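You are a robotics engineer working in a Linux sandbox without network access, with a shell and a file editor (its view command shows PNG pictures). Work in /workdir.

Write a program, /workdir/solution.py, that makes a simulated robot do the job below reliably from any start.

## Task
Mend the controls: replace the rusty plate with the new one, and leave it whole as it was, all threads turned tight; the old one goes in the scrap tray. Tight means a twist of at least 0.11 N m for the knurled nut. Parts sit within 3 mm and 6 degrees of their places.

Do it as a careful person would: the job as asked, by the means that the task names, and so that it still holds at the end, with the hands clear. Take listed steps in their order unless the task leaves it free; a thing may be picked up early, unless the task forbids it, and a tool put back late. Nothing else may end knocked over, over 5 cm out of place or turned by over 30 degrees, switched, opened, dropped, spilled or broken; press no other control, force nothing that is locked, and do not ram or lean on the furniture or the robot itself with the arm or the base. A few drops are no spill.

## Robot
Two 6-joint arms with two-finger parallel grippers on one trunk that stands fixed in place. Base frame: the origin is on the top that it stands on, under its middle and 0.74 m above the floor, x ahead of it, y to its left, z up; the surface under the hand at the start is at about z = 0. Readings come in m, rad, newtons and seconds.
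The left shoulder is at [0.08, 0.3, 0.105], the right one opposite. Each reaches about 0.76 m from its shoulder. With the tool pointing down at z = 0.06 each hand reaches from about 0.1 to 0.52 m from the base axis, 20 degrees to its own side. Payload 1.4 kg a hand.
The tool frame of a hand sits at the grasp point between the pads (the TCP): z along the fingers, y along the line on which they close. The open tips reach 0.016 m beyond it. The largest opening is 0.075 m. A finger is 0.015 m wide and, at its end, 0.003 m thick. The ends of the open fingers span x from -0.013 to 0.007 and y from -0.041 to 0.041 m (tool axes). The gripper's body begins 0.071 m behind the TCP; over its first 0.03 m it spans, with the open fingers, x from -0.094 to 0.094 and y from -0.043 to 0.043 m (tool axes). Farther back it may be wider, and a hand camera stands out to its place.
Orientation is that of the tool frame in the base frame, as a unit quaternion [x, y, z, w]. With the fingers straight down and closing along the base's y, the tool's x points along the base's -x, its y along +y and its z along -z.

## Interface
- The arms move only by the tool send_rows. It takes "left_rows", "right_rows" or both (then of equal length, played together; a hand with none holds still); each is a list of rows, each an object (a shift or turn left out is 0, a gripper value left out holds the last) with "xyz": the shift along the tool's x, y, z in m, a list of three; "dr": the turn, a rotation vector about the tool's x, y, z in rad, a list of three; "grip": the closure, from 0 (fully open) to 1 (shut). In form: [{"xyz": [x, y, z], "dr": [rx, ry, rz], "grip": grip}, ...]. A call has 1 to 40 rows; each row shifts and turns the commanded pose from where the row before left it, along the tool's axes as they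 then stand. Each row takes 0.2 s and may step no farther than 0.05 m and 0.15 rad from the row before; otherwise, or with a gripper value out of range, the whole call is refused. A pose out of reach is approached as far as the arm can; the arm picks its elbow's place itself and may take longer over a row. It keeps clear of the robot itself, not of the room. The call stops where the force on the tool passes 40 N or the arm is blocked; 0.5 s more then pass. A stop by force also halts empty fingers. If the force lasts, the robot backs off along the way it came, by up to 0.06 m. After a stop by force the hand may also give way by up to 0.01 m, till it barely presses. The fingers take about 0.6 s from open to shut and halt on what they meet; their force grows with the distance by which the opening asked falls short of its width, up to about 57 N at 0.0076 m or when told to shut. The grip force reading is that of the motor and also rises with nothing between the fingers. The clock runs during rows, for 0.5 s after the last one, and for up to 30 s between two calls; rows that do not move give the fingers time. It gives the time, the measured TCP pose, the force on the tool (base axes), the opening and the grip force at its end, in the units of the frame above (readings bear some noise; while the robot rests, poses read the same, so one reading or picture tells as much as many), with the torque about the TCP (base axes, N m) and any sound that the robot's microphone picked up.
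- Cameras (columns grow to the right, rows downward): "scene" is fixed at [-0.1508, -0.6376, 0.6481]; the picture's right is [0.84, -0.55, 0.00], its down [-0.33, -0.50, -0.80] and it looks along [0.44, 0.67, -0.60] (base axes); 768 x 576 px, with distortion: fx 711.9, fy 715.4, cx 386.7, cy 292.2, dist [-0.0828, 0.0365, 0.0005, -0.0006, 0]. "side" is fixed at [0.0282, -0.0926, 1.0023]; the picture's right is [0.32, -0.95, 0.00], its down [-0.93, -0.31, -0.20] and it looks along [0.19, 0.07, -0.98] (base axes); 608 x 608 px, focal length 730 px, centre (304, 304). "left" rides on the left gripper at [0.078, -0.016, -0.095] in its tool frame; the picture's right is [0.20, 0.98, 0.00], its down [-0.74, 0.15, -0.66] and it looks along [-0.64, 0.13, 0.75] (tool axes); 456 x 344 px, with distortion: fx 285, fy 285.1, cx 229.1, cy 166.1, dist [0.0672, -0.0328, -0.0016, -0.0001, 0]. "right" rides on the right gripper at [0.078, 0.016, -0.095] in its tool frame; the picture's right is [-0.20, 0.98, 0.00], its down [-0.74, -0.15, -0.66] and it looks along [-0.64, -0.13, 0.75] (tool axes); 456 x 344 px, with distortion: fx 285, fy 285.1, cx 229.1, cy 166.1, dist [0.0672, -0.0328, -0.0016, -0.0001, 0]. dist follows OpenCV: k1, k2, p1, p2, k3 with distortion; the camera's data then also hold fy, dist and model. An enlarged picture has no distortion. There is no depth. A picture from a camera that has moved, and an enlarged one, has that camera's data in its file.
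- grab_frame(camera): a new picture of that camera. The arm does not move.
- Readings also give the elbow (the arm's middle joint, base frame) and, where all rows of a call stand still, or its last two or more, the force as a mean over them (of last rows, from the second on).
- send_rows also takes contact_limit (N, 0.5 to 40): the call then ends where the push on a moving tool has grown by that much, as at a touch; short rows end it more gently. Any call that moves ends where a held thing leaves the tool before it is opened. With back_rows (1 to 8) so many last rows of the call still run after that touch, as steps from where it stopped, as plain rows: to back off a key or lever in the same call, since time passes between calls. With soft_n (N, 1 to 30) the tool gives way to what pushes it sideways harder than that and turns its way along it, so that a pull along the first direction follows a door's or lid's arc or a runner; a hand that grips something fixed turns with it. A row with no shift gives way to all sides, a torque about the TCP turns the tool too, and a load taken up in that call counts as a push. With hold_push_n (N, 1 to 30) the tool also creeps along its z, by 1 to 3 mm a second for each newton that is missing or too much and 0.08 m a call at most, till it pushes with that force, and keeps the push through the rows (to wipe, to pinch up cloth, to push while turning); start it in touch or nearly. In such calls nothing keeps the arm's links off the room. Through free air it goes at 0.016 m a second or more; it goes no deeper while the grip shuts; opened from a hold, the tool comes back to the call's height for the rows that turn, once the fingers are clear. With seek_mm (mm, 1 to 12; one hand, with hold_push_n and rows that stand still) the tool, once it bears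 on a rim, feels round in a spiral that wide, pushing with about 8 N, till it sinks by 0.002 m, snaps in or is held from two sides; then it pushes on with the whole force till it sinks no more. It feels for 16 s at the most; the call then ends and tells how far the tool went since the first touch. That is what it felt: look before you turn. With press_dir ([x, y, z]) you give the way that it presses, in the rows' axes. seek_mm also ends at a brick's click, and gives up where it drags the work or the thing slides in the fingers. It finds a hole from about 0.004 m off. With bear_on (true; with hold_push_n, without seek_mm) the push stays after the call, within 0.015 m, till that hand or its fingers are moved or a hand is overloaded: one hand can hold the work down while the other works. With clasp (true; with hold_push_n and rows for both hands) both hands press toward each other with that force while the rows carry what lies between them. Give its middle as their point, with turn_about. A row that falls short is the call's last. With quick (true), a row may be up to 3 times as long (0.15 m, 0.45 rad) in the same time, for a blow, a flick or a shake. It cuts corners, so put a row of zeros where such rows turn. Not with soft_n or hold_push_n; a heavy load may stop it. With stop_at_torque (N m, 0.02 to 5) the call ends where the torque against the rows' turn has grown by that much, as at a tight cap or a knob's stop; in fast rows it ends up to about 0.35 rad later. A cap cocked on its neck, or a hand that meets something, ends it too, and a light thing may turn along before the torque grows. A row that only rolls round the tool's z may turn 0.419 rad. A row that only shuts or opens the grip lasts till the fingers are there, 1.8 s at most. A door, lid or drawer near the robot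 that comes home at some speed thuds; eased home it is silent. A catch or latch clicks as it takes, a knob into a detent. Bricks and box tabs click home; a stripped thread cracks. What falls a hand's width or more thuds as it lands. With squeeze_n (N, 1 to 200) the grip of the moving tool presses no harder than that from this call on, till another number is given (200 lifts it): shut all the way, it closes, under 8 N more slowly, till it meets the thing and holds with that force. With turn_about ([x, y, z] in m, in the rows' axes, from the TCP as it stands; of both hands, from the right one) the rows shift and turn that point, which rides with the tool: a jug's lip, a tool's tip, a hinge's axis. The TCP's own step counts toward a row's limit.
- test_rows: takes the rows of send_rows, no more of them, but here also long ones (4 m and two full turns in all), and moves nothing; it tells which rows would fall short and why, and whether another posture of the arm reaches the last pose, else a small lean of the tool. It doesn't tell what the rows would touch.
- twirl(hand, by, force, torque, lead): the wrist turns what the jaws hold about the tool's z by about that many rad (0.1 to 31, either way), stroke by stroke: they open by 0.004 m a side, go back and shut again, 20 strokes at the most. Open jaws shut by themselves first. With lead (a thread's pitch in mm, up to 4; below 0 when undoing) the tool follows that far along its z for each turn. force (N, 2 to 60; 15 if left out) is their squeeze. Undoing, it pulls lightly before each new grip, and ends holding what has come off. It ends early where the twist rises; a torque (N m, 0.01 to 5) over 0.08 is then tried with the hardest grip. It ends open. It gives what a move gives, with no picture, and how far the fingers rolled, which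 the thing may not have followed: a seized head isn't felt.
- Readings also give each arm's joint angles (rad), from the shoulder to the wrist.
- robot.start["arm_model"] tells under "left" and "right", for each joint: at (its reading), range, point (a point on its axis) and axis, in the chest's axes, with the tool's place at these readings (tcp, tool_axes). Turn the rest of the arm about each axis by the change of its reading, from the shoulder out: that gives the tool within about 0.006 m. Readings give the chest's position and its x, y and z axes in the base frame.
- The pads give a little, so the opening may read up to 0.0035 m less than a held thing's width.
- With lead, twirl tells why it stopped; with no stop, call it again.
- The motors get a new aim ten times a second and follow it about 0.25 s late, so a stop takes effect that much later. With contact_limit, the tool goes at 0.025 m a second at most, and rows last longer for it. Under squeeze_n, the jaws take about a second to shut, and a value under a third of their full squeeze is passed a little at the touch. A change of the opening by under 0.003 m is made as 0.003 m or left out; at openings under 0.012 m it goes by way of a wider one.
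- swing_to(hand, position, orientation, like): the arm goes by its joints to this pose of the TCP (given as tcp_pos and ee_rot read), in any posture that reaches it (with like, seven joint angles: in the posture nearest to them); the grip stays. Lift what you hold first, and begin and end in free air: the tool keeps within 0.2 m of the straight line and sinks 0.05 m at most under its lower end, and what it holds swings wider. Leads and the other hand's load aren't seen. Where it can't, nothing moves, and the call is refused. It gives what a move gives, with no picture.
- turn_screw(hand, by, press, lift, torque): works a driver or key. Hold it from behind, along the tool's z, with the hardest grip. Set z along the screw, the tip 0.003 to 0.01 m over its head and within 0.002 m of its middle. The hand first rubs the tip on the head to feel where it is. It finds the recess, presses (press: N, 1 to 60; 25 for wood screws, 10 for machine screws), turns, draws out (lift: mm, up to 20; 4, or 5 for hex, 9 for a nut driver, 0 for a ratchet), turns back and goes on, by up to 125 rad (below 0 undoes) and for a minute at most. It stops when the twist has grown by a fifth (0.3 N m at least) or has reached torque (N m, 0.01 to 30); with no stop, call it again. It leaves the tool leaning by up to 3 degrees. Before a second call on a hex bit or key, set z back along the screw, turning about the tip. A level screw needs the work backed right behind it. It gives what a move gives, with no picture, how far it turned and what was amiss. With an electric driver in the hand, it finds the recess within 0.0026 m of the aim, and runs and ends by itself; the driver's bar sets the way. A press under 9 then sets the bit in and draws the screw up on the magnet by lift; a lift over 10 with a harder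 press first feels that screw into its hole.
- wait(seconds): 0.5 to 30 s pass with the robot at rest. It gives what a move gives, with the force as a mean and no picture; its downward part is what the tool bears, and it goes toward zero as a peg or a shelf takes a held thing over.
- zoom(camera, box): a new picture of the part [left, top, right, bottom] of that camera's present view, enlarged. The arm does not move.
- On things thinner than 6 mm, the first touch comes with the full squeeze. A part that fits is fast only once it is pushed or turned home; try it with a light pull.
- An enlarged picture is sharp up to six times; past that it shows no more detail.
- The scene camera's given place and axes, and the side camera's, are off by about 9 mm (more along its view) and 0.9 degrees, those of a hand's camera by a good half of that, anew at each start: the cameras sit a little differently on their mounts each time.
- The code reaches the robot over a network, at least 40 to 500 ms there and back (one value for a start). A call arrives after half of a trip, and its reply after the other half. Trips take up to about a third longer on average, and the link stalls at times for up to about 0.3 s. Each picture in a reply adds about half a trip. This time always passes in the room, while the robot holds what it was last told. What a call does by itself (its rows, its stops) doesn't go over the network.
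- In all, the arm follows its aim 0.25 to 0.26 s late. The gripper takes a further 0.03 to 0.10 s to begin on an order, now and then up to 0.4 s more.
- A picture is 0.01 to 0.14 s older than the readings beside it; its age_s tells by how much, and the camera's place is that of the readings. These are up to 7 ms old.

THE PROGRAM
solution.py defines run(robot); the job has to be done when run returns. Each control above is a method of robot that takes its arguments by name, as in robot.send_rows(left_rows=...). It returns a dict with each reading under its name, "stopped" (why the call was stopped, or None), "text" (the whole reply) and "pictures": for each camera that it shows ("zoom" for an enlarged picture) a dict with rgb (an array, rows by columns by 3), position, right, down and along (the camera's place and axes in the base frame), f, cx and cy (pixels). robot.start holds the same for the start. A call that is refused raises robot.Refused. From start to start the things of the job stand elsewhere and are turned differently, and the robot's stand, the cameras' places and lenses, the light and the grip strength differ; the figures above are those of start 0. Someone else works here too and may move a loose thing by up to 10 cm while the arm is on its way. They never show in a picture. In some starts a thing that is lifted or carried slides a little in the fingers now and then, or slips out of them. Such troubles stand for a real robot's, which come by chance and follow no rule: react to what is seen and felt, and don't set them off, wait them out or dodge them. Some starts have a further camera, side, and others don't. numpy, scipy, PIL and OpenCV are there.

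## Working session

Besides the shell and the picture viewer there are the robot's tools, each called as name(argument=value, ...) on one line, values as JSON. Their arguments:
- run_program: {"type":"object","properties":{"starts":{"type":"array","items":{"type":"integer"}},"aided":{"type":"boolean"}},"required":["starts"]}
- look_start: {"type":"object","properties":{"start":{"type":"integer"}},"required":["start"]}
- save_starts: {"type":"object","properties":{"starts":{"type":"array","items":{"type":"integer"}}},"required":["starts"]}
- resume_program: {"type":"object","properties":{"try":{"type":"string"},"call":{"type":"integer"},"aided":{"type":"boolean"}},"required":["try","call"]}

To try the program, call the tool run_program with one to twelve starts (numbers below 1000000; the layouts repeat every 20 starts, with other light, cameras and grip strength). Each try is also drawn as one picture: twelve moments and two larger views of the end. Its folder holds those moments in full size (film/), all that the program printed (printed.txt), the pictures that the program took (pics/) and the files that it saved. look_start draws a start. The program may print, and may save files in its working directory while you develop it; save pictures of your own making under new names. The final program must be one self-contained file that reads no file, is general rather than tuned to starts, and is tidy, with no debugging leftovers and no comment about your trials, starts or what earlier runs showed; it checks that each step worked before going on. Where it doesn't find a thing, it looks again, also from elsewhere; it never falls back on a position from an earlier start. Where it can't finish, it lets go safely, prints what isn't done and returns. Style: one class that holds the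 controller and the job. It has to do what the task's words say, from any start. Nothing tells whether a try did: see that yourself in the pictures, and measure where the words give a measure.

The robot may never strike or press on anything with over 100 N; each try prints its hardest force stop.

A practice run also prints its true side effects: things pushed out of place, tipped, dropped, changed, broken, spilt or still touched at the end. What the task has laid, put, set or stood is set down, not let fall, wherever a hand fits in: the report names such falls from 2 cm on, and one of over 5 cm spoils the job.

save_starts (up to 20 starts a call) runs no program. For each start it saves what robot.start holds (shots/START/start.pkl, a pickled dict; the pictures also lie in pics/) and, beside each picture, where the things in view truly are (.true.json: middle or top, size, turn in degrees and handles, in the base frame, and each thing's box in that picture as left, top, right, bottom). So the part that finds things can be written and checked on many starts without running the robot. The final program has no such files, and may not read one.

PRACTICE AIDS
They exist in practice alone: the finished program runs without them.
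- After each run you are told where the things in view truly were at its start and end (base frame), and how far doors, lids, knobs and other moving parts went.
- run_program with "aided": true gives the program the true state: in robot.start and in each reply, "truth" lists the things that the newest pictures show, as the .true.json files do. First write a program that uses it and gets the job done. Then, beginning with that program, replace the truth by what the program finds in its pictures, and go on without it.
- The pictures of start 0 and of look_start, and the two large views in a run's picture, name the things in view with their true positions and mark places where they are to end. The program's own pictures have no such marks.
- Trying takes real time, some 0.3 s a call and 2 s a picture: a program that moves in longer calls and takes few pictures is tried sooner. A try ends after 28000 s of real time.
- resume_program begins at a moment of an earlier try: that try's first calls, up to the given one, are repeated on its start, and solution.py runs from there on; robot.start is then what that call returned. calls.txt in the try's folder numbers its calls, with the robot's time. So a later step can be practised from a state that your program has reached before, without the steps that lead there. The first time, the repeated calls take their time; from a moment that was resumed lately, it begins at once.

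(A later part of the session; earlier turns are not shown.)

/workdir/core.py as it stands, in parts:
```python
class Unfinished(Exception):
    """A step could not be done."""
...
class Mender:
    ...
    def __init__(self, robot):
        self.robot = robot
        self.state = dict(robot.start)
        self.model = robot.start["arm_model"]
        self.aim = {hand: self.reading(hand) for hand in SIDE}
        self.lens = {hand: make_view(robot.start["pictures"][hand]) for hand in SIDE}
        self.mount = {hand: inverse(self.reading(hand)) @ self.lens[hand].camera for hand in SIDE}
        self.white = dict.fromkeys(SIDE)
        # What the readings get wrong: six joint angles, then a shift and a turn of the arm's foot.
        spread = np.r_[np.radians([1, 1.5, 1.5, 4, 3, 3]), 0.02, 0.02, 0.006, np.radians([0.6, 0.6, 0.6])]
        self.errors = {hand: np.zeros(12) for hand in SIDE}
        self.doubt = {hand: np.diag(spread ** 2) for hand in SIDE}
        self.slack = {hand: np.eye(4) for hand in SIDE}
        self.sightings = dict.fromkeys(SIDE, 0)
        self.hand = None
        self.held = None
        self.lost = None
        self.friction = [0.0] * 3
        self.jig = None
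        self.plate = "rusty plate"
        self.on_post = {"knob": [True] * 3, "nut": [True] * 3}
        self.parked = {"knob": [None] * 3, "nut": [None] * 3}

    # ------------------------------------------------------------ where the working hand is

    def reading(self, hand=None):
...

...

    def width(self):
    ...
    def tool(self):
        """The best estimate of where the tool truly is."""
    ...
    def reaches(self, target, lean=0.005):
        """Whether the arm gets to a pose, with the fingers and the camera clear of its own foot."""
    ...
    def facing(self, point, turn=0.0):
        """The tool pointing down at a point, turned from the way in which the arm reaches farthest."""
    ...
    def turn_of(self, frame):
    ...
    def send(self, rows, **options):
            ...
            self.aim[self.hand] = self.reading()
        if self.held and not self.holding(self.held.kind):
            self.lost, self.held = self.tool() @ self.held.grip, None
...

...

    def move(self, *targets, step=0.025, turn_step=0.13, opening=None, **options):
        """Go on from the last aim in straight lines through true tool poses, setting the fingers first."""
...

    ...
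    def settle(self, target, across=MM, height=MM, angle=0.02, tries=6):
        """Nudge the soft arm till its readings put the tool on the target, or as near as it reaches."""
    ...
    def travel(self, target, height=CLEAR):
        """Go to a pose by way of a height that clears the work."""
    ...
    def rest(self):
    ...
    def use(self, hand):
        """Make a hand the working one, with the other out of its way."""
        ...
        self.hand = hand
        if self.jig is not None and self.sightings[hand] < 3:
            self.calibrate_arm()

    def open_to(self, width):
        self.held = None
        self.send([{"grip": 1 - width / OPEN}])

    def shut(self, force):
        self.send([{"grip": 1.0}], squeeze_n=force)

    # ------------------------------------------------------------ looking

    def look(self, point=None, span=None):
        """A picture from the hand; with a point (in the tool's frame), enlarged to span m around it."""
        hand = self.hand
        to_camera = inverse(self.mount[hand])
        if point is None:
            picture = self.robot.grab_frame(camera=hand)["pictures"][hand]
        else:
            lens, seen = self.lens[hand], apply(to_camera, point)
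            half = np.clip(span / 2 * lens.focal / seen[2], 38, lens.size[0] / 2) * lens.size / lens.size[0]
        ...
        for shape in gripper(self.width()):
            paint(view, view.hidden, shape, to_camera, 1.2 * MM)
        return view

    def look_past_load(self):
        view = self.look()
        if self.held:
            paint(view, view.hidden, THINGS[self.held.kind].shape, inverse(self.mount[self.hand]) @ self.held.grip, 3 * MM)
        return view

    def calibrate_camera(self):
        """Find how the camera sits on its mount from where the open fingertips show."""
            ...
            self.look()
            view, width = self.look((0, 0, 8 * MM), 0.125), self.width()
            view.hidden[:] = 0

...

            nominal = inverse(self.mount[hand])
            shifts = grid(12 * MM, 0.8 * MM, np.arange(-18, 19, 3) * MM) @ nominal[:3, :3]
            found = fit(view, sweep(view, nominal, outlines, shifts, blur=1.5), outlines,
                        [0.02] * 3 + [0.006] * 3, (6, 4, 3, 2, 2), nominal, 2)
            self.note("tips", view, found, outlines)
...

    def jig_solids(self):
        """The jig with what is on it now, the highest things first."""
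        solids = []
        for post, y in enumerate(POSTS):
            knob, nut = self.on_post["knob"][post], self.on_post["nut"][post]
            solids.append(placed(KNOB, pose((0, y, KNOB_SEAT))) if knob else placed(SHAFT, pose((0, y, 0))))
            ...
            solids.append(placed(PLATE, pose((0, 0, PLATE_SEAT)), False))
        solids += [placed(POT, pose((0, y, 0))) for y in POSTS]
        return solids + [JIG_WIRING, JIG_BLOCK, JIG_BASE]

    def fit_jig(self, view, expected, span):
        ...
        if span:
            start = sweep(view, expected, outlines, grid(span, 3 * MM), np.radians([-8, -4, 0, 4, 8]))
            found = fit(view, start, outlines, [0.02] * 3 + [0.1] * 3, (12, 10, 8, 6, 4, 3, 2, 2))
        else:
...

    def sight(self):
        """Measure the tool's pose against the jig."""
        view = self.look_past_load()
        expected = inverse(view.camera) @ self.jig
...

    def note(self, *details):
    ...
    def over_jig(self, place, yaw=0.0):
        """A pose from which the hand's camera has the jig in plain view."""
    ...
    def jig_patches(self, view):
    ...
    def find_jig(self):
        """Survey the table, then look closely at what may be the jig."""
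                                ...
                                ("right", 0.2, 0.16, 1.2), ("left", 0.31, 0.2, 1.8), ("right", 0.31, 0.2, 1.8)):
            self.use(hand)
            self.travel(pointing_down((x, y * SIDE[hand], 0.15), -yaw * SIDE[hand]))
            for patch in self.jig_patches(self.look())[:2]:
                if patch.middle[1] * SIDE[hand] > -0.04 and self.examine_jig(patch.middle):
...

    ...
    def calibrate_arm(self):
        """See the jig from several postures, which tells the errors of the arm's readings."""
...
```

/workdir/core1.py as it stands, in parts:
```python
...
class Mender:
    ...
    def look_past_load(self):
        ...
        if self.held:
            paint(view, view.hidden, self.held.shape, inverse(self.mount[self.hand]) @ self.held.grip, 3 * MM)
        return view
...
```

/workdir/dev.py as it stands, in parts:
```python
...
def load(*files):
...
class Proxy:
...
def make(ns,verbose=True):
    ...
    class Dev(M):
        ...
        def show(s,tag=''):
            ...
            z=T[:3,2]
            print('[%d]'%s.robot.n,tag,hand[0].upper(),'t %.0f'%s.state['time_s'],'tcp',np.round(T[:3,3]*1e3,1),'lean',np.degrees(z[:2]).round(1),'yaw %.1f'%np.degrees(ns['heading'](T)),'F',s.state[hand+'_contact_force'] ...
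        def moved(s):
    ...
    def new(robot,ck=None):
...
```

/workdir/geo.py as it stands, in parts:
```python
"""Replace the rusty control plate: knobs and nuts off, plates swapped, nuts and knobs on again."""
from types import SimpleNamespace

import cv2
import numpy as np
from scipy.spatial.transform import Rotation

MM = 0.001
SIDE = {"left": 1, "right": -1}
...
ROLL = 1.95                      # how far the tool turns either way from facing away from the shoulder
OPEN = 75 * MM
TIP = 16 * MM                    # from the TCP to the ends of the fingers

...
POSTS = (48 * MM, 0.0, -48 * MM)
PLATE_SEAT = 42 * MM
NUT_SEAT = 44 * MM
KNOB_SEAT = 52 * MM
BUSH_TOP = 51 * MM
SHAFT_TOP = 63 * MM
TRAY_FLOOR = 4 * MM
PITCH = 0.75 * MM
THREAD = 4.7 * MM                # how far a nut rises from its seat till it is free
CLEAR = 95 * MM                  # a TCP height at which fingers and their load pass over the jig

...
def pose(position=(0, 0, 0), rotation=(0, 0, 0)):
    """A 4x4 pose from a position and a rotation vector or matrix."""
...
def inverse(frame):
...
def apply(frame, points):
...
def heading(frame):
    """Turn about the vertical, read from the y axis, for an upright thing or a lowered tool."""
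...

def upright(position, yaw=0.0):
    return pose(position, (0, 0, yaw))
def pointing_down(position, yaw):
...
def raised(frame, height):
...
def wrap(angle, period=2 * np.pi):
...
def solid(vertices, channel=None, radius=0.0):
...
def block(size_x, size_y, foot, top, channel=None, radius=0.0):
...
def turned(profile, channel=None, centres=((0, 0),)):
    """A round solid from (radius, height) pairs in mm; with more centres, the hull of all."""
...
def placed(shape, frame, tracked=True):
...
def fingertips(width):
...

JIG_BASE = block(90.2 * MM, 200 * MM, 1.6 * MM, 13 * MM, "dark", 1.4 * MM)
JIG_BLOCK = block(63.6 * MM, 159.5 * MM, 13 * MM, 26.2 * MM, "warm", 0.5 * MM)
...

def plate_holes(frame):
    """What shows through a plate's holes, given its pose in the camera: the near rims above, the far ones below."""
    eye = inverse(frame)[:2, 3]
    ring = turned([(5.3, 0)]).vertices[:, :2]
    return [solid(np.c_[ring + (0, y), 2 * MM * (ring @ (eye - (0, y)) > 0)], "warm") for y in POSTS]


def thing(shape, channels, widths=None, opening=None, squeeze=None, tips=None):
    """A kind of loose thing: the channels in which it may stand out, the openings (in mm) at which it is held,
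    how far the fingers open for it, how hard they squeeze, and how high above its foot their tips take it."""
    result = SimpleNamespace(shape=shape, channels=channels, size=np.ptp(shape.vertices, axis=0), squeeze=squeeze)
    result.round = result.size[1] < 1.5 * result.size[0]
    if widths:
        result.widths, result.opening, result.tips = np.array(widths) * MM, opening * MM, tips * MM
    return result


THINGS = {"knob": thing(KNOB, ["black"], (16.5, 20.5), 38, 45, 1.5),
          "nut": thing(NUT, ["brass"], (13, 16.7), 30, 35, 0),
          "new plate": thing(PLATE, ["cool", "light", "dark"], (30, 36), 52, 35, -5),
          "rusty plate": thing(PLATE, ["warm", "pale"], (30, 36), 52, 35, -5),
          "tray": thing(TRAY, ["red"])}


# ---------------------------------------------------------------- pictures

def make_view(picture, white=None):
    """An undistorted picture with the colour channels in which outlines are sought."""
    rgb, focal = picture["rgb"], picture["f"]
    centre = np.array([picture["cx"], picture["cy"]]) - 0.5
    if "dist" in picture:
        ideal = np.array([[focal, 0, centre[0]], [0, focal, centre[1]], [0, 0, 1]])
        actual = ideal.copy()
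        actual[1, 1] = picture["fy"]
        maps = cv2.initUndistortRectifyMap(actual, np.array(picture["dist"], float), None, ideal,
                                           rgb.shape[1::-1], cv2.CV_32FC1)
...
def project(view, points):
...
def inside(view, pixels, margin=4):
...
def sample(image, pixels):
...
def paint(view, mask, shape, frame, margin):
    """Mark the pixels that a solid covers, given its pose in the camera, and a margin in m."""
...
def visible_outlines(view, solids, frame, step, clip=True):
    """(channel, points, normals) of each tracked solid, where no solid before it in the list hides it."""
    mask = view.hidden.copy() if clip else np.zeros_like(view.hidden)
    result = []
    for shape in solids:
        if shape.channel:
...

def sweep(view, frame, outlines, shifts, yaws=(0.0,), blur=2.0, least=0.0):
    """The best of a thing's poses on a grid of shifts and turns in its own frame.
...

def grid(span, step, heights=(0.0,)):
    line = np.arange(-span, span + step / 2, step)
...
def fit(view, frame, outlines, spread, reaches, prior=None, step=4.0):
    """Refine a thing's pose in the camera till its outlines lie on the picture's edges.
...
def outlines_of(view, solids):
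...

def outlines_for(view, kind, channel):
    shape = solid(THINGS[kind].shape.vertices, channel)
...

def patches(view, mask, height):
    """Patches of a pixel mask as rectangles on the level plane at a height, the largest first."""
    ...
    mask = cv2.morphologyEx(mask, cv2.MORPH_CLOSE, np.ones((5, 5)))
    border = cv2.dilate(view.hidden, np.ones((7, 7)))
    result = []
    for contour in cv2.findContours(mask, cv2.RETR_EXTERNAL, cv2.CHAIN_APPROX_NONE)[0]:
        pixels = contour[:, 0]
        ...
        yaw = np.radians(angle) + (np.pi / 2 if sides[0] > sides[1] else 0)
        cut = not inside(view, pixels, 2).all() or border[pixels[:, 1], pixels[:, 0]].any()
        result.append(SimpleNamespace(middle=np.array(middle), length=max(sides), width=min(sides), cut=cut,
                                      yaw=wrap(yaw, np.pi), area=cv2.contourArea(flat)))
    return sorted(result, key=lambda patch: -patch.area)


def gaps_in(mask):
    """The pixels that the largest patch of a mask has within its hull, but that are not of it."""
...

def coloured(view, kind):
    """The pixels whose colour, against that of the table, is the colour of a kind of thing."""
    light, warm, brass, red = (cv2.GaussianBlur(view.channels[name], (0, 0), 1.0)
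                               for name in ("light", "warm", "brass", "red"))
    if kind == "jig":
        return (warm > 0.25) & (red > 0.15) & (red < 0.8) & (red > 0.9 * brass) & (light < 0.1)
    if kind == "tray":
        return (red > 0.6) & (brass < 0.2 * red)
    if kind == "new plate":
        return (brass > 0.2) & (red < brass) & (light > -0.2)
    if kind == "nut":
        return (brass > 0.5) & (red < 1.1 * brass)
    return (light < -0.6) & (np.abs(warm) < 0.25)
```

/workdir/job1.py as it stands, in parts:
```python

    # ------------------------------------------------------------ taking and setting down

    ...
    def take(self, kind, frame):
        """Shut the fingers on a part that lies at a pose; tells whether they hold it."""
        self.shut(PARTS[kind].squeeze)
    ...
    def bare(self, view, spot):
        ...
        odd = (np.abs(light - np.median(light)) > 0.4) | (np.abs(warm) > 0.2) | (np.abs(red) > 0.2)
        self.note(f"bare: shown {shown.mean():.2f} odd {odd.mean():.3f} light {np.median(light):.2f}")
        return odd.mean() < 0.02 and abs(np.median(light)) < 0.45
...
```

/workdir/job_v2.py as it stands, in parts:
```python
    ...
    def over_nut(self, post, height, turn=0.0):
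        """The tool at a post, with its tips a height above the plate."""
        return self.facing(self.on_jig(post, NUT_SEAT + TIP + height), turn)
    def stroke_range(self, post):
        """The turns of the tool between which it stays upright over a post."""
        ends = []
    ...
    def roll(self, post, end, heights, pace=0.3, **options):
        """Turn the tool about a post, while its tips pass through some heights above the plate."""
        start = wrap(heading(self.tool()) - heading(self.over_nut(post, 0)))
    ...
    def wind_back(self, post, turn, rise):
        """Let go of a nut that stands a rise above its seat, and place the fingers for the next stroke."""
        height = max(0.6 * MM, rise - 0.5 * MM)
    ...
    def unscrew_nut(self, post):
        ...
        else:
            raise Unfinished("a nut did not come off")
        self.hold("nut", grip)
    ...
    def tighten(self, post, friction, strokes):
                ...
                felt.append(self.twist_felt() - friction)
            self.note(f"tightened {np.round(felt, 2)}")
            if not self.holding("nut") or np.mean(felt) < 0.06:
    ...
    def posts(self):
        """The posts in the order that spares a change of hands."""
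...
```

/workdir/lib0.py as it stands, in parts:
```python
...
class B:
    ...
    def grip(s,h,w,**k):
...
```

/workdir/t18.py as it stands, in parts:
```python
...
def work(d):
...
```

```bash
cd /workdir && python3 - <<'EOF'
s=open('geo.py').read()
def rep(a,b,n=1):
    global s
    assert s.count(a)>=1,a
    s=s.replace(a,b)
def between(a,b,new):
    global s
    i=s.index(a);j=s.index(b,i) if b else len(s)
    s=s[:i]+new+s[j:]
rep('''from types import SimpleNamespace
''','''from itertools import product
from types import SimpleNamespace
''')
rep('''from scipy.spatial.transform import Rotation
''','''from scipy.spatial import ConvexHull
from scipy.spatial.transform import Rotation
''')
rep('''OPEN = 75 * MM
''','''TURNS = np.array([0, 1, -1, 2, -2, 3, -3, 4, -4, 5, -5]) * ROLL / 5
LEANS = np.linspace(-0.56, 0.56, 29)
OPEN = 75 * MM
''')
rep('''def upright(position, yaw=0.0):''','''def tilt(frame):
    return float(np.arccos(np.clip(frame[2, 2], -1, 1)))


def upright(position, yaw=0.0):''')
between('JIG_BASE = block','def plate_holes','''def hand_points(width, opening):
    """Points on the fingers, from an opening down to a width, and a little ahead of the gripper's body."""
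    levels = np.array([16, 12, 7, 2, -4, -12, -22, -35, -50, -68])
    near, far, thick = (np.interp(levels, (-68, -2, 16), sizes) for sizes in ((16, 7, 7), (-60, -20, -4), (24, 6, 3)))
    x, y = np.linspace(near, far, 9), np.linspace(width / 2 / MM + 2, opening / 2 / MM + thick, 3)
    fingers = np.stack(np.broadcast_arrays(x[:, None], np.r_[y, -y][None], levels), -1).reshape(-1, 3)
    body = list(product(np.linspace(-30, 94, 9), np.linspace(-43, 43, 7), [-51]))
    return np.r_[fingers, body] * MM


def relief(solids):
    """A function that gives the height of some solids, or of the table, under each of some points."""
    hulls = [(ConvexHull(shape.vertices[:, :2]).equations, shape.radius + 1.5 * MM,
              shape.vertices[:, 2].max() + shape.radius) for shape in solids]
    return lambda points: np.max([top * ((points[:, :2] @ sides[:, :2].T + sides[:, 2]).max(1) < margin)
                                  for sides, margin, top in hulls], 0)


JIG_BASE = block(90.2 * MM, 200 * MM, 1.6 * MM, 13 * MM, "dark", 1.4 * MM)
JIG_BLOCK = block(63.6 * MM, 159.5 * MM, 13 * MM, 26.2 * MM, "warm", 0.5 * MM)
JIG_WIRING = placed(block(16 * MM, 116 * MM, 28 * MM, 40 * MM), pose((21 * MM, 0, 0)))
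POT = turned([(12, 26), (12, 42)])
BUSH = turned([(4.7, 44), (4.7, 51)], "brass")
SHAFT = turned([(3, 51), (3, 62), (2, 63)])
PLATE = turned([(16.7, 0), (16.7, 2)], "any", [(0, -63), (0, 63)])
NUT = turned([(7.9, 0), (7.9, 6)], "brass")
KNOB = turned([(9.2, 0), (9.2, 14.5), (8.5, 16.3), (6.5, 17.8), (3.5, 18.7), (0.5, 19)], "black")
TRAY = turned([(6, 0), (11, 28)], "red", list(product((-39, 39), (-94, 94))))
TRAY_WALLS = [placed(block(size_x * MM, size_y * MM, 0, 28 * MM), pose((side * x * MM, side * y * MM, 0)))
              for size_x, size_y, x, y in ((8, 210, 46, 0), (100, 8, 0, 101)) for side in (-1, 1)]


''')
between('def plate_holes','# ---------------------------------------------------------------- pictures','''def plate_holes(frame):
    """What shows through a plate's holes, given its pose in the camera: the near rims above, the far ones below."""
    eye = inverse(frame)[:2, 3]
    ring = turned([(5.3, 0)]).vertices[:, :2]
    return [solid(np.c_[ring + (0, y), 2 * MM * (ring @ (eye - (0, y)) > 0)], "any") for y in POSTS]


# How each kind of part is taken, in mm and N: the openings at which it is held, the opening to come down with,
# how far the tips go past its middle, by how much they may be stopped short of that, and the squeeze.
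# Round parts also have the tilts, in degrees, at which they come to rest.
KINDS = {"knob": dict(shape=KNOB, widths=(16.5, 20.5), opening=38, depth=8, give=6, squeeze=45, tilts=(0, 90, 141, 180)),
         "nut": dict(shape=NUT, widths=(13, 16.7), opening=30, depth=3, give=2, squeeze=35, tilts=(0, 45, 90)),
         "new plate": dict(shape=PLATE, widths=(29, 36), opening=52, depth=6, give=5.5, squeeze=35),
         "rusty plate": dict(shape=PLATE, widths=(29, 36), opening=52, depth=6, give=5.5, squeeze=35),
         "tray": dict(shape=TRAY)}


def make_part(kind, post=None, fitted=False):
    """A part is fitted to the jig, or held with a grip, or loose at a frame, which is a guess unless it was seen."""
    part = SimpleNamespace(kind=kind, post=post, fitted=fitted, frame=None, seen=False, grip=None, **KINDS[kind])
    for name in KINDS[kind].keys() & {"widths", "opening", "depth", "give"}:
        setattr(part, name, np.multiply(KINDS[kind][name], MM))
    part.size = np.ptp(part.shape.vertices, axis=0)
    part.middle = part.size * (0, 0, 0.5)
    part.round = "tilts" in KINDS[kind]
    return part


def resting_poses(part):
    """The ways in which a round part can lie, each with its middle at the origin."""
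    return [upright((0, 0, 0), np.radians(azimuth)) @ pose(rotation=(0, np.radians(angle), 0)) @ pose(-part.middle)
            for angle in part.tilts for azimuth in (range(0, 360, 10) if angle % 180 else [0])]


''')
between('def sweep(','def grid(','''def sweep(view, frames, outlines, shifts, blur=2.0, least=0.0):
    """Shift each of a thing's poses in the camera to where it suits best; gives the scores and the new poses.

    Each outline point in view counts with the contrast across it, less the least that is expected.
    """
    smooth, scores, shifted = {}, [], []
    clear = (view.hidden == 0).astype(np.float32)
    for frame in frames:
        score, count = np.zeros(len(shifts)), 1
        for channel, points, normals in outlines(frame, 4 * blur, False):
            if channel not in smooth:
                smooth[channel] = cv2.GaussianBlur(view.channels[channel], (0, 0), blur)
            pixels = project(view, points[None] + shifts[:, None])
            fall = (sample(smooth[channel], pixels - 2 * blur * normals)
                    - sample(smooth[channel], pixels + 2 * blur * normals))
            if channel == "any":
                fall = np.linalg.norm(fall, axis=2)
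            score += ((np.clip(fall, -0.3, 0.5) - least) * inside(view, pixels) * sample(clear, pixels)).sum(1)
            count += len(points)
        scores.append(score.max() / count)
        shifted.append(pose(shifts[score.argmax()]) @ frame)
    return np.array(scores), shifted


def best_of(scores, frames):
    return frames[int(np.argmax(scores))]


''')
between('def outlines_for(','def patches(','''def outlines_for(view, part):
    if part.shape is PLATE:
        return lambda frame, step, clip: visible_outlines(view, plate_holes(frame) + [PLATE], frame, step, clip)
    return outlines_of(view, [part.shape])


''')
rep('''    border = cv2.dilate(view.hidden, np.ones((7, 7)))
    result = []
    for contour''','''    result = []
    for contour''')
between('        cut = not inside(view, pixels, 2)','    return sorted(result','''        result.append(SimpleNamespace(middle=np.array(middle), length=max(sides), yaw=wrap(yaw, np.pi),
                                      area=cv2.contourArea(flat)))
''')
between('def gaps_in(',None,'''def coloured(view, kind):
    """The pixels whose colour, against that of the table, is that of the jig's block or of the tray."""
    light, warm, brass, red = (cv2.GaussianBlur(view.channels[name], (0, 0), 1.0)
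                               for name in ("light", "warm", "brass", "red"))
    if kind == "jig":
        return (warm > 0.25) & (red > 0.15) & (red < 0.8) & (red > 0.9 * brass) & (light < 0.1)
    return (red > 0.6) & (brass < 0.2 * red)


def is_rusty(view, frame):
    """Whether the plate at a pose in the camera is of the colour of rust."""
    pixels = project(view, apply(frame, list(product(np.arange(-12, 13, 4) * MM, np.arange(-68, 69, 4) * MM, [2 * MM]))))
    shown = inside(view, pixels) & (sample(view.hidden, pixels[None])[0] == 0)
    return np.median(sample(view.channels["red"], pixels[None])[0][shown]) > 0.1


def from_above(view, channel, height):
    """A channel laid out on the level plane at a height: the grid's points, its values, and where they show."""
    eye, along = view.camera[:3, 3], view.camera[:3, 2]
    points = (eye + along * (height - eye[2]) / along[2] + grid(120 * CELL, CELL)).reshape(241, 241, 3)
    seen = apply(inverse(view.camera), points)
    pixels = project(view, seen)
    shown = inside(view, pixels) & (seen[..., 2] > 0.02) & (sample(view.hidden, pixels) == 0)
    values = sample(cv2.GaussianBlur(view.channels[channel], (0, 0), 0.8), pixels)
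    return points, values, cv2.erode(shown.astype(np.float32), np.ones((3, 3)))


def round_guesses(view, part):
    """Where a view has spots of a round part's size and colour: their strengths, and points on their rays."""
    points, values, shown = from_above(view, part.shape.channel, part.middle[2])
    radius = part.size[0] / 2 / CELL
    core, fine = (cv2.GaussianBlur(values * shown, (0, 0), share * radius)
                  / (cv2.GaussianBlur(shown, (0, 0), share * radius) + 1e-6) for share in (0.5, 0.3))
    steps = [np.round(2 * radius * np.array([np.cos(angle), np.sin(angle)])).astype(int)
             for angle in np.linspace(0, 2 * np.pi, 12, endpoint=False)]
    falls = np.sort([np.clip(core - np.roll(fine, step, (0, 1)), -0.2, 0.5) * np.roll(shown, step, (0, 1))
                     for step in steps], 0)
    score = cv2.GaussianBlur((falls[:7].mean(0) + falls.mean(0)) / 2 * shown, (0, 0), 1.5)
    peaks = (score == cv2.dilate(score, np.ones((9, 9)))) & (score > 0.1)
    return score[peaks], points[peaks]


def plate_guesses(view):
    """Level poses at which the edges in a view run as those of a plate would, the best first."""
    places, fields = [], []
    for height in np.array([2, 12, 22, 32, 45, 64]) * MM:
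        points, values, shown = from_above(view, "any", height)
        field = (((cv2.Scharr(values, -1, 1, 0) + 1j * cv2.Scharr(values, -1, 0, 1)) / 32) ** 2).sum(2)
        places.append(points.reshape(-1, 3) - (0, 0, 2 * MM))
        fields.append(np.fft.fft2(field / (np.abs(field) + 0.04 ** 2) * shown, (320, 320)))
    cells = np.fft.fftfreq(320, 1 / 320) * CELL
    guesses = []
    for yaw, narrowed in product(np.radians(np.arange(0, 180, 5)), (1, 0.75)):
        local = (cells[None] + 1j * cells[:, None]) * np.exp(-1j * yaw)
        local = local.real / narrowed + 1j * local.imag
        rims = [(local - 1j * np.clip(local.imag, -63 * MM, 63 * MM), 16.7 * MM)]
        rims += [(local - 1j * y, 5.3 * MM) for y in POSTS]
        pattern = np.zeros((320, 320), complex)
        for arm, radius in rims:
            near = np.abs(np.abs(arm) - radius) < 3 * CELL
            pattern[near] += np.exp(2j * (np.angle(arm[near]) + yaw) - 0.5 * ((np.abs(arm[near]) - radius) / CELL) ** 2)
        spectrum = np.fft.fft2(pattern).conj() / np.abs(pattern).sum()
        for points, field in zip(places, fields):
            score = np.fft.ifft2(field * spectrum).real[:241, :241].ravel()
            guesses.append((score.max(), upright(points[score.argmax()], yaw)))
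    kept = []
    for _, frame in sorted(guesses, key=lambda guess: -guess[0]):
        if all(np.linalg.norm(frame[:3, 3] - other[:3, 3]) > 0.025 or abs(frame[:3, 1] @ other[:3, 0]) > 0.3
               for other in kept):
            kept.append(frame)
    return kept[:8]
''')
rep('''CLEAR = 95 * MM ''','''CELL = 1.5 * MM                  # the grid on which pictures are searched
CLEAR = 95 * MM ''')
open('geo.py','w').write(s)

s=open('core.py').read()
between('''        self.lost = None
''','''    # ------------------------------------------------------------ where the working hand is''','''        self.jig = None
        self.knobs = [make_part("knob", post, True) for post in range(3)]
        self.nuts = [make_part("nut", post, True) for post in range(3)]
        self.rusty, self.new, self.tray = make_part("rusty plate", 1, True), make_part("new plate", 1), make_part("tray")
        self.friction = [0.0] * 3

''')
between('''        if self.held and not self.holding(self.held.kind):''','    def move(self','''        if self.held and not self.holding(self.held):
            self.leave()
            raise Slipped
        return reply

    def holding(self, part):
        return part.widths[0] < self.width() < part.widths[1]

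    def leave(self):
        """Take the held part to be loose from now on, about where the fingers had it."""
        if self.held:
            self.held.frame, self.held = self.tool() @ self.held.grip, None

''')
rep('''    def open_to(self, width):
        self.held = None
''','''    def open_to(self, width):
        self.leave()
''')
between('''    def shut(self, force):''','''    # ------------------------------------------------------------ looking''','')
rep('''THINGS[self.held.kind].shape''','self.held.shape')
rep('''            shifts = grid(12 * MM, 0.8 * MM, np.arange(-18, 19, 3) * MM) @ nominal[:3, :3]
            found = fit(view, sweep(view, nominal, outlines, shifts, blur=1.5), outlines,
''','''            shifts = grid(12 * MM, 0.8 * MM, np.arange(-18, 19, 3) * MM)
            found = fit(view, best_of(*sweep(view, [nominal], outlines, shifts, 1.5)), outlines,
''')
between('''        for post, y in enumerate(POSTS):
            knob, nut''','''        solids += [placed(POT''','''        for y, knob, nut in zip(POSTS, self.knobs, self.nuts):
            solids.append(placed(KNOB, pose((0, y, KNOB_SEAT))) if knob.fitted else placed(SHAFT, pose((0, y, 0))))
            solids.append(placed(NUT, pose((0, y, NUT_SEAT)), not knob.fitted) if nut.fitted
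                          else placed(BUSH, pose((0, y, 0))))
        if self.rusty.fitted or self.new.fitted:
            solids.append(placed(PLATE, pose((0, 0, PLATE_SEAT)), False))
''')
rep('''            start = sweep(view, expected, outlines, grid(span, 3 * MM), np.radians([-8, -4, 0, 4, 8]))
''','''            frames = [expected @ upright((0, 0, 0), yaw) for yaw in np.radians([-8, -4, 0, 4, 8])]
            start = best_of(*sweep(view, frames, outlines, grid(span, 3 * MM) @ expected[:3, :3].T))
''')
rep('''            self.use(hand)
            self.travel(pointing_down((x, y * SIDE[hand], 0.15), -yaw * SIDE[hand]))
            for patch in self.jig_patches(self.look())[:2]:''','''            if self.held and hand != self.hand:
                continue
            self.use(hand)
            self.travel(pointing_down((x, y * SIDE[hand], 0.15), -yaw * SIDE[hand]))
            for patch in self.jig_patches(self.look())[:2]:''')
rep('''    def look_past_load(self):
        view = self.look()
        if self.held:
            paint(view, view.hidden, self.held.shape, inverse(self.mount[self.hand]) @ self.held.grip, 3 * MM)
        return view

''','')
rep('''    def look(self, point=None, span=None):
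        """A picture from the hand; with a point (in the tool's frame), enlarged to span m around it."""
        hand = self.hand
        to_camera = inverse(self.mount[hand])
''','''    def look(self, point=None, span=None, past_load=True):
        """A picture from the hand; with a point, enlarged to span m around it."""
        hand = self.hand
        to_camera = inverse(self.mount[hand])
''')
rep('''apply(to_camera, point)''','''apply(to_camera @ inverse(self.tool()), point)''')
rep('''            paint(view, view.hidden, shape, to_camera, 1.2 * MM)
''','''            paint(view, view.hidden, shape, to_camera, 1.2 * MM)
        if self.held and past_load:
            paint(view, view.hidden, self.held.shape, to_camera @ self.held.grip, 3 * MM)
''')
rep('self.look((0, 0, 8 * MM), 0.125)','self.look(apply(self.tool(), (0, 0, 8 * MM)), 0.125)')
rep('self.look_past_load()','self.look()')
rep('''        if self.jig is not None and self.sightings[hand] < 3:
            self.calibrate_arm()
''','''        if self.jig is not None and self.sightings[hand] < 3:
            self.calibrate_arm()

    def use_nearer(self, point):
        self.use("left" if point[1] > 0 else "right")
''')
s+='''
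    def hover(self, target):
        """Go to a pose over the jig, given as a function, and make sure that the jig is still there."""
        self.travel(target())
        if not self.sight():
            self.travel(self.over_jig(self.jig[:3, 3]))
            if not self.sight():
                self.find_jig()
            self.travel(target())
            self.sight()

    def approach(self, target, above=25 * MM):
        """Come down to a pose at the jig, given as a function, and check it in pictures."""
        self.hover(lambda: raised(target(), above))
        self.settle(raised(target(), above), 2 * MM, 3 * MM)
        self.move(target(), step=0.008)
        self.sight()
        self.settle(target())

    def on_jig(self, post, height):
        return apply(self.jig, (0, POSTS[post], height))

    def seat(self, part):
        """The pose that a part has when it is fitted."""
        height = {"knob": KNOB_SEAT, "nut": NUT_SEAT}.get(part.kind, PLATE_SEAT)
        return upright(self.on_jig(part.post, height), heading(self.jig))
'''
open('core.py','w').write(s)
EOF
cat > job.py <<'EOF'

    # ------------------------------------------------------------ finding loose parts

    def others(self, part):
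        return [other for other in (*self.knobs, *self.nuts, self.rusty, self.new, self.tray) if other is not part]

    def ground(self, part):
        """The relief of all that is known to stand about, but for one part."""
        solids = [placed(shape, self.jig) for shape in self.jig_solids() if shape is not JIG_WIRING]
        for other in self.others(part):
            if other.seen:
                solids += [placed(shape, other.frame) for shape in (TRAY_WALLS if other is self.tray else [other.shape])]
        return relief(solids)

    def match(self, view, part, frame, span, yaws=(0.0,), doubt=0.7 * MM):
        """A part's pose in a view, sought within span m of a pose whose height is in some doubt; None if not there."""
        to_camera = inverse(view.camera)
        if part.round:
            level = pose(frame[:3, 3])
            outlines, lying = outlines_of(view, [placed(part.shape, inverse(level) @ frame)]), inverse(level) @ frame
            start = best_of(*sweep(view, [to_camera @ level], outlines, grid(span, 0.5 * MM) @ view.camera[:3, :3]))
            found = fit(view, start, outlines, [5 * MM + doubt, 5 * MM + doubt, doubt, 0.01, 0.01, 0.01], (8, 6, 4, 3))
        else:
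            outlines, lying = outlines_for(view, part), np.eye(4)
            frames = [to_camera @ frame @ upright((0, 0, 0), yaw) for yaw in yaws]
            shifts = grid(span, max(2 * MM, span / 16)) @ view.camera[:3, :3]
            found = fit(view, best_of(*sweep(view, frames, outlines, shifts, least=0.1)), outlines,
                        [0.02, 0.02, 3 * MM, 0.02, 0.02, 0.1], (8, 6, 4, 3, 2, 2), step=3)
        self.note(part.kind, view, found, outlines)
        if found.share > (0.45 if part.round else 0.7) and found.count > 30:
            return view.camera @ found.frame @ lying
        return None

    def spot(self, part, span):
        """Look for a part within span m of where it was; tells whether it is there."""
        view = self.look(apply(part.frame, part.middle), 0.045 + 2 * span) if part.round else self.look()
        frame = self.match(view, part, part.frame, span)
        part.seen = frame is not None
        if part.seen:
            part.frame = frame
        return part.seen

    def viewpoints(self, part):
        """Poses from which to look for a part: over the place where it is thought to be, then all round it."""
        guess, hand = part.frame[:2, 3].copy(), self.hand
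        rings = [(0, 0, turn) for turn in (0, 1.2, -1.2)]
        rings += [(radius, angle, turn) for turn in (0, 1.2, -1.2) for radius, count in ((0.08, 4), (0.16, 6))
                  for angle in np.linspace(0, 2 * np.pi, count, endpoint=False)]
        for radius, angle, turn in rings:
            x, y = guess + radius * np.array([np.sin(angle), np.cos(angle)])
            if part.round:
                self.use(hand if y * SIDE[hand] > -0.06 else min(SIDE, key=lambda other: other == hand))
            target = self.facing((np.clip(x, 0.2, self.jig[0, 3] + 0.1), y, 0.135), turn) @ pose((0.025, 0, 0))
            if self.reaches(target, 0.3):
                yield target

    def search(self, part):
        """Find a part whose place is only guessed."""
        finder = self.find_round if part.round else self.find_tray if part is self.tray else self.find_plate
        for target in self.viewpoints(part):
            if not self.held and self.width() < OPEN - 5 * MM:
                self.move(raised(self.tool(), max(0, CLEAR - self.tool()[2, 3])))
                self.open_to(OPEN)
            self.travel(target)
            frame = finder(self.look(), part)
            if frame is not None:
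                part.frame, part.seen = frame, True
                return
        raise Unfinished(f"a {part.kind} was not found")

    def find_tray(self, view, part):
        for patch in patches(view, coloured(view, "tray"), 0.028)[:1]:
            if patch.area > 1e-3:
                frame = self.match(view, part, upright((*patch.middle, 0)), 0.08, np.radians(np.arange(0, 180, 5)))
                return None if frame is None else upright((*frame[:2, 3], 0), heading(frame))
        return None

    def find_plate(self, view, part):
        outlines = outlines_for(view, part)
        for guess, roll in product(plate_guesses(view), (0, 0.6, -0.6)):
            found = fit(view, inverse(view.camera) @ guess @ pose(rotation=(0, roll, 0)), outlines,
                        [0.01, 0.01, 0.015, 0.2, 0.3, 0.1], (8, 6, 5, 4, 3, 2, 2), step=3)
            frame = view.camera @ found.frame
            if found.share > 0.86 and found.count > 95 and apply(frame, PLATE.vertices)[:, 2].min() > -0.01:
                self.note(part.kind, view, found, outlines)
                if is_rusty(view, found.frame) == (part is self.rusty):
                    return frame
        return None

    def find_round(self, view, part):
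        """Look closely at the spots in a view that may be a lost knob or nut."""
        to_camera, eye = inverse(view.camera), view.camera[:3, 3]
        if part.kind == "knob":
            base, above = np.zeros_like(view.hidden), np.zeros_like(view.hidden)
            for shape in self.jig_solids():
                paint(view, base if shape is JIG_BASE else above, shape, to_camera @ self.jig, 2 * MM * (shape is JIG_BASE))
            view.hidden |= base & ~above
        scores, points = round_guesses(view, part)
        scores -= np.linalg.norm(points[:, :2] - part.frame[:2, 3], axis=1)
        ground, heights = self.ground(part), np.arange(60, -1, -1) * MM
        for point in points[np.argsort(-scores)[:8]]:
            ray = eye + np.outer((heights + part.middle[2] - eye[2]) / (point[2] - eye[2]), point - eye)
            point = ray[np.argmax(ground(ray) >= heights)]
            frame = None if self.accounted_for(part, point) else self.lying(part, point)[1]
            if frame is not None and not self.accounted_for(part, apply(frame, part.middle)):
                return self.identify(part, frame)
        return None

    def accounted_for(self, part, point):
        """Whether another part of the same kind is known to be at a point."""
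        frames = [self.seat(other) if other.fitted else other.frame for other in self.others(part)
                  if other.kind == part.kind and (other.fitted or other.seen)]
        return any(np.linalg.norm(apply(frame, part.middle) - point) < 0.7 * part.size[0] for frame in frames)

    def lying(self, part, point, scores=0.0):
        """Add an enlarged picture to the scores of the ways in which a round part may lie; gives the best pose too."""
        view = self.look(point, 0.06)
        frames = [inverse(view.camera) @ pose(point) @ rest for rest in resting_poses(part)]
        more, frames = sweep(view, frames, outlines_for(view, part), grid(12 * MM, 0.8 * MM) @ view.camera[:3, :3])
        frame = view.camera @ best_of(scores + more, frames)
        return scores + more, self.match(view, part, frame, MM, doubt=10 * MM)

    def identify(self, part, frame):
        """How a round part lies, from close by and from two sides, since one outline can mean two poses."""
        scores = 0.0
        for turn in (-0.8, 0.8):
            point = apply(frame, part.middle)
            self.travel(self.facing((min(point[0], self.jig[0, 3] + 0.1), point[1], max(CLEAR, point[2] + 0.05)), turn))
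            scores, frame = self.lying(part, point, scores)
            if frame is None:
                return None
        lowest = apply(frame, part.shape.vertices)[:, 2].min()
        return raised(frame, -lowest) if lowest < 6 * MM else frame

    # ------------------------------------------------------------ taking and setting down

    def fits_in(self, ground, target, part, opening):
        """Whether the arm reaches a pose with the hand clear of the relief, and of what may stand behind the work."""
        points = apply(target, hand_points(part.size[0], opening))
        behind = 2 * (points[:, 0] - max(self.jig[0, 3] + 0.12, apply(target, (0, 0, TIP))[0] + 0.02))
        return ((points[:, 2] + part.give > np.maximum(ground(points), behind)).all()
                and self.reaches(target) and self.reaches(raised(target, 0.03)))

    def grasp(self, part, frame):
        """The best tool pose and opening with which to take a part as it lies; None if there is none."""
        middle, axis, shifts = apply(frame, part.middle), frame[:3, 2], [0]
        if not part.round:
            along = heading(self.jig) - SIDE[self.hand] * np.pi / 2
            yaws = along + wrap(heading(frame) - heading(self.jig), np.pi) + np.array([0, np.pi])
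            shifts = np.array([0, 25, -25, 50, -50] if abs(frame[2, 0]) < 0.35 else []) * MM
        elif tilt(frame) > 0.3:
            yaws = np.arctan2(axis[1], axis[0]) + np.array([0, np.pi])
        else:
            yaws = heading(self.facing(middle)) + TURNS
        options = []
        for (rank, yaw), shift in product(enumerate(yaws), shifts):
            point = middle + shift * frame[:3, 1]
            turn = self.turn_of(pointing_down(point, yaw))
            if abs(turn) < ROLL + 0.15:
                down = self.facing(point, np.clip(turn, -ROLL, ROLL))
                square = np.arctan2(-axis @ down[:3, 0], axis[2])
                for lean, opening in product(LEANS, (part.opening, part.size[0] + 8 * MM)):
                    cost = abs(lean - square) + rank * (0.003 if part.round else 0.3) + 12 * abs(shift) - 0.1 * opening
                    options.append((cost, down @ pose(rotation=(0, lean, 0)) @ pose((0, 0, part.depth - TIP)), opening))
        ground = self.ground(part)
        return next(((target, opening) for _, target, opening in sorted(options, key=lambda option: option[0])
                     if self.fits_in(ground, target, part, opening)), None)

    def take(self, part, frame):
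        """Shut the fingers on a part that lies at a pose; tells whether they hold it."""
        self.send([{"grip": 1.0}], squeeze_n=part.squeeze)
        self.note("took")
        if self.holding(part):
            self.hold(part, inverse(self.tool()) @ frame)
        return self.holding(part)

    def hold(self, part, frame):
        """Note the grip on a part that lay at a pose in the tool's frame; the pads centre it and set it square."""
        middle = apply(frame, part.middle) * (1, 0, 1)
        part.grip = (pose(middle, (0, np.arctan2(frame[0, 2], frame[2, 2]), 0))
                     @ upright(-part.middle, 0 if part.round else np.pi / 2))
        part.fitted, part.seen, self.held = False, False, part

    def take_from_seat(self, part):
        """Take a knob or a plate off the posts."""
        plan = self.grasp(part, self.seat(part))
        if plan is None:
            raise Unfinished(f"a {part.kind} is out of reach")
        relative = inverse(self.seat(part)) @ plan[0]
        self.open_to(plan[1])
        self.approach(lambda: self.seat(part) @ relative)
        if self.take(part, self.seat(part)):
            self.move(raised(self.tool(), SHAFT_TOP + 12 * MM - self.seat(part)[2, 3]), step=0.005)
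        else:
            part.fitted, part.frame = False, self.seat(part)
            self.open_to(plan[1])

    def pick(self, part):
        """Pick up a loose part where it was seen; tells whether that worked."""
        plan = self.grasp(part, part.frame)
        if plan is None:
            self.drag(part)
            return False
        relative = inverse(part.frame) @ plan[0]
        self.open_to(plan[1])
        self.travel(raised(plan[0], 0.03))
        if not self.spot(part, 0.015):
            return False
        self.settle(raised(part.frame @ relative, 0.03), 2 * MM, 3 * MM)
        self.move(part.frame @ relative, step=0.008)
        if not self.spot(part, 6 * MM):
            return False
        self.settle(part.frame @ relative, 1.5 * MM, 0.8 * MM, 0.03)
        self.note("taking")
        if not self.take(part, part.frame):
            part.seen = False
            self.open_to(plan[1])
            return False
        self.move(raised(self.tool(), 0.025), step=0.008)
        return True

    def drag(self, part):
        """Press the shut fingertips on a part that they cannot get round, and draw it toward free ground."""
        ground, body = self.ground(part), apply(part.frame, part.shape.vertices)
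        filled = np.concatenate([(body + share * (body[::-1] - body)) for share in (0, 0.25, 0.5)])
        ways = [0.03 * np.array([np.cos(angle), np.sin(angle), 0]) for angle in np.arange(0, 6.2, np.pi / 8)]
        way = min(ways, key=lambda way: ground(filled + way).mean() + ground(filled + way / 2).mean()
                  + 0.2 * way[0] * (body[0, 0] > self.jig[0, 3] + 0.1))
        top = apply(part.frame, part.middle) + (0, 0, TIP + (np.ptp(body[:, 2]) / 2 if part.round else MM))
        start = max((self.facing(top, turn) for turn in TURNS), key=lambda target: self.reaches(target, 0.3) + min(
            0, np.min((points := apply(target, hand_points(0, 0)))[:, 2] - ground(points))))
        end = pose(way + (0, 0, -6 * MM - (0 if part.round else top[2] - TIP))) @ start
        self.travel(raised(start, 0.03))
        self.open_to(0)
        self.settle(raised(start, 5 * MM), 1.5 * MM, 2 * MM)
        self.move(raised(start, -6 * MM), end, step=0.004)
        self.note("dragged")
        self.move(raised(self.tool(), 0.03), step=0.01)
        part.seen = False

    def measure_grip(self):
        """See how the held part sits between the fingers."""
        part, to_camera = self.held, inverse(self.mount[self.hand])
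        if part.round:
            view = self.look(apply(self.tool() @ part.grip, part.middle), 0.05, past_load=False)
            spread, span = [2 * MM, 0.3 * MM, 0.7 * MM, 0.005, 0.03, 0.001], 7 * MM
        else:
            view = self.look(past_load=False)
            spread, span = [0.5 * MM, 3 * MM, 2 * MM, 0.05, 0.1, 0.01], 10 * MM
        outlines = outlines_for(view, part)
        shifts = np.outer(np.linspace(-span, span, 41), to_camera[:3, 0])
        found = fit(view, best_of(*sweep(view, [to_camera @ part.grip], outlines, shifts)), outlines,
                    spread, (10, 8, 6, 4, 3, 2), step=3)
        self.note("held", view, found, outlines)
        if found.share > 0.6 and found.count > 20:
            part.grip = self.mount[self.hand] @ found.frame

    def placing(self, part, spots):
        """The spot and tool pose at which the held round part comes down on the table as upright as may be."""
        square, ground = wrap(np.pi - np.arctan2(part.grip[0, 2], part.grip[2, 2])), self.ground(part)
        body = apply(part.grip, part.shape.vertices)
        for lean, spot, turn in product(sorted(LEANS, key=lambda lean: abs(lean - square)), spots, TURNS):
            target = self.facing(spot, turn) @ pose(rotation=(0, lean, 0))
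            middle = apply(target @ part.grip, part.middle)
            lowest = apply(target, np.r_[body, fingertips(0)[0].vertices])[:, 2].min()
            target = pose((*(spot - middle)[:2], -lowest)) @ target
            if self.fits_in(ground, target, part, part.opening):
                return spot, target
        raise Unfinished(f"there is no free place for a {part.kind}")

    def bare(self, view, spot):
        """Whether there is nothing but the table around a spot."""
        disc = grid(0.026, 0.002)
        disc = spot + disc[np.linalg.norm(disc, axis=1) < 0.026]
        pixels = project(view, apply(inverse(view.camera), disc))
        shown = inside(view, pixels) & (sample(view.hidden, pixels[None])[0] == 0)
        if shown.mean() < 0.4:
            return False
        light, warm, red = sample(cv2.GaussianBlur(view.channels["any"], (0, 0), 1), pixels[None])[0][shown].T
        odd = (np.abs(light - np.median(light)) > 0.4) | (np.abs(warm) > 0.2) | (np.abs(red) > 0.2)
        self.note(f"bare: shown {shown.mean():.2f} odd {odd.mean():.3f} light {np.median(light):.2f}")
        return odd.mean() < 0.02 and abs(np.median(light)) < 0.45

    def set_down(self, target, ease=0.0):
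        """Lower the held part till it or the fingertips touch, ease up a little if asked, let go and draw back."""
        self.travel(raised(target, 0.04))
        self.move(raised(target, 6 * MM), step=0.015)
        self.move(raised(target, -2 * MM), step=0.003)
        self.settle(target, 5 * MM, 1.5 * MM, 0.05, 2)
        self.note("setting down")
        if ease:
            self.settle(raised(self.tool(), ease), 5 * MM, 1.5 * MM, 0.05, 3)
        self.open_to(self.held.opening)
        self.move(raised(target, 30 * MM), step=0.01)

    def park(self):
        """Set the held knob or nut down on a bare spot beside the jig, as near to its post as may be."""
        part = self.held
        self.measure_grip()
        row = 1 if part.kind == "knob" else -1
        taken = [other.frame[:3, 3] for other in self.others(part) if other.seen and other.round]
        spots = [apply(self.jig, (side * x, y, 0)) for side in (row, -row) for x in (0.078, 0.105)
                 for y in sorted(np.arange(-4, 5) * 0.024, key=lambda y: abs(y - POSTS[part.post]))]
        spots = [spot for spot in spots if all(np.linalg.norm(spot - other) > 0.04 for other in taken)]
        while True:
            spot, target = self.placing(part, spots)
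            self.travel(self.facing((*spot[:2], CLEAR)))
            if self.bare(self.look(), spot):
                break
            spots = [other for other in spots if other is not spot]
        self.set_down(target)
        if tilt(target @ part.grip) < 0.1:
            part.frame = upright(spot)
            self.spot(part, 0.015)

    def stand(self, part):
        """Work toward having a loose knob or nut upright on the table, where its post's hand can take it squarely.

        One that lies otherwise is taken with the tool leaning one way and set down with it leaning the other.
        """
        if self.held:
            self.park()
        if not part.seen:
            self.search(part)
        self.use_nearer(self.on_jig(part.post, 0))
        plan = self.grasp(part, part.frame)
        if plan and tilt(part.frame) < 0.1 and abs(part.frame[2, 3]) < 5 * MM and tilt(plan[0]) > np.pi - 0.03:
            return True
        if plan is None or tilt(part.frame) > 0.3:
            self.use_nearer(part.frame[:3, 3])
        self.pick(part)
        return False

    # ------------------------------------------------------------ turning the nuts

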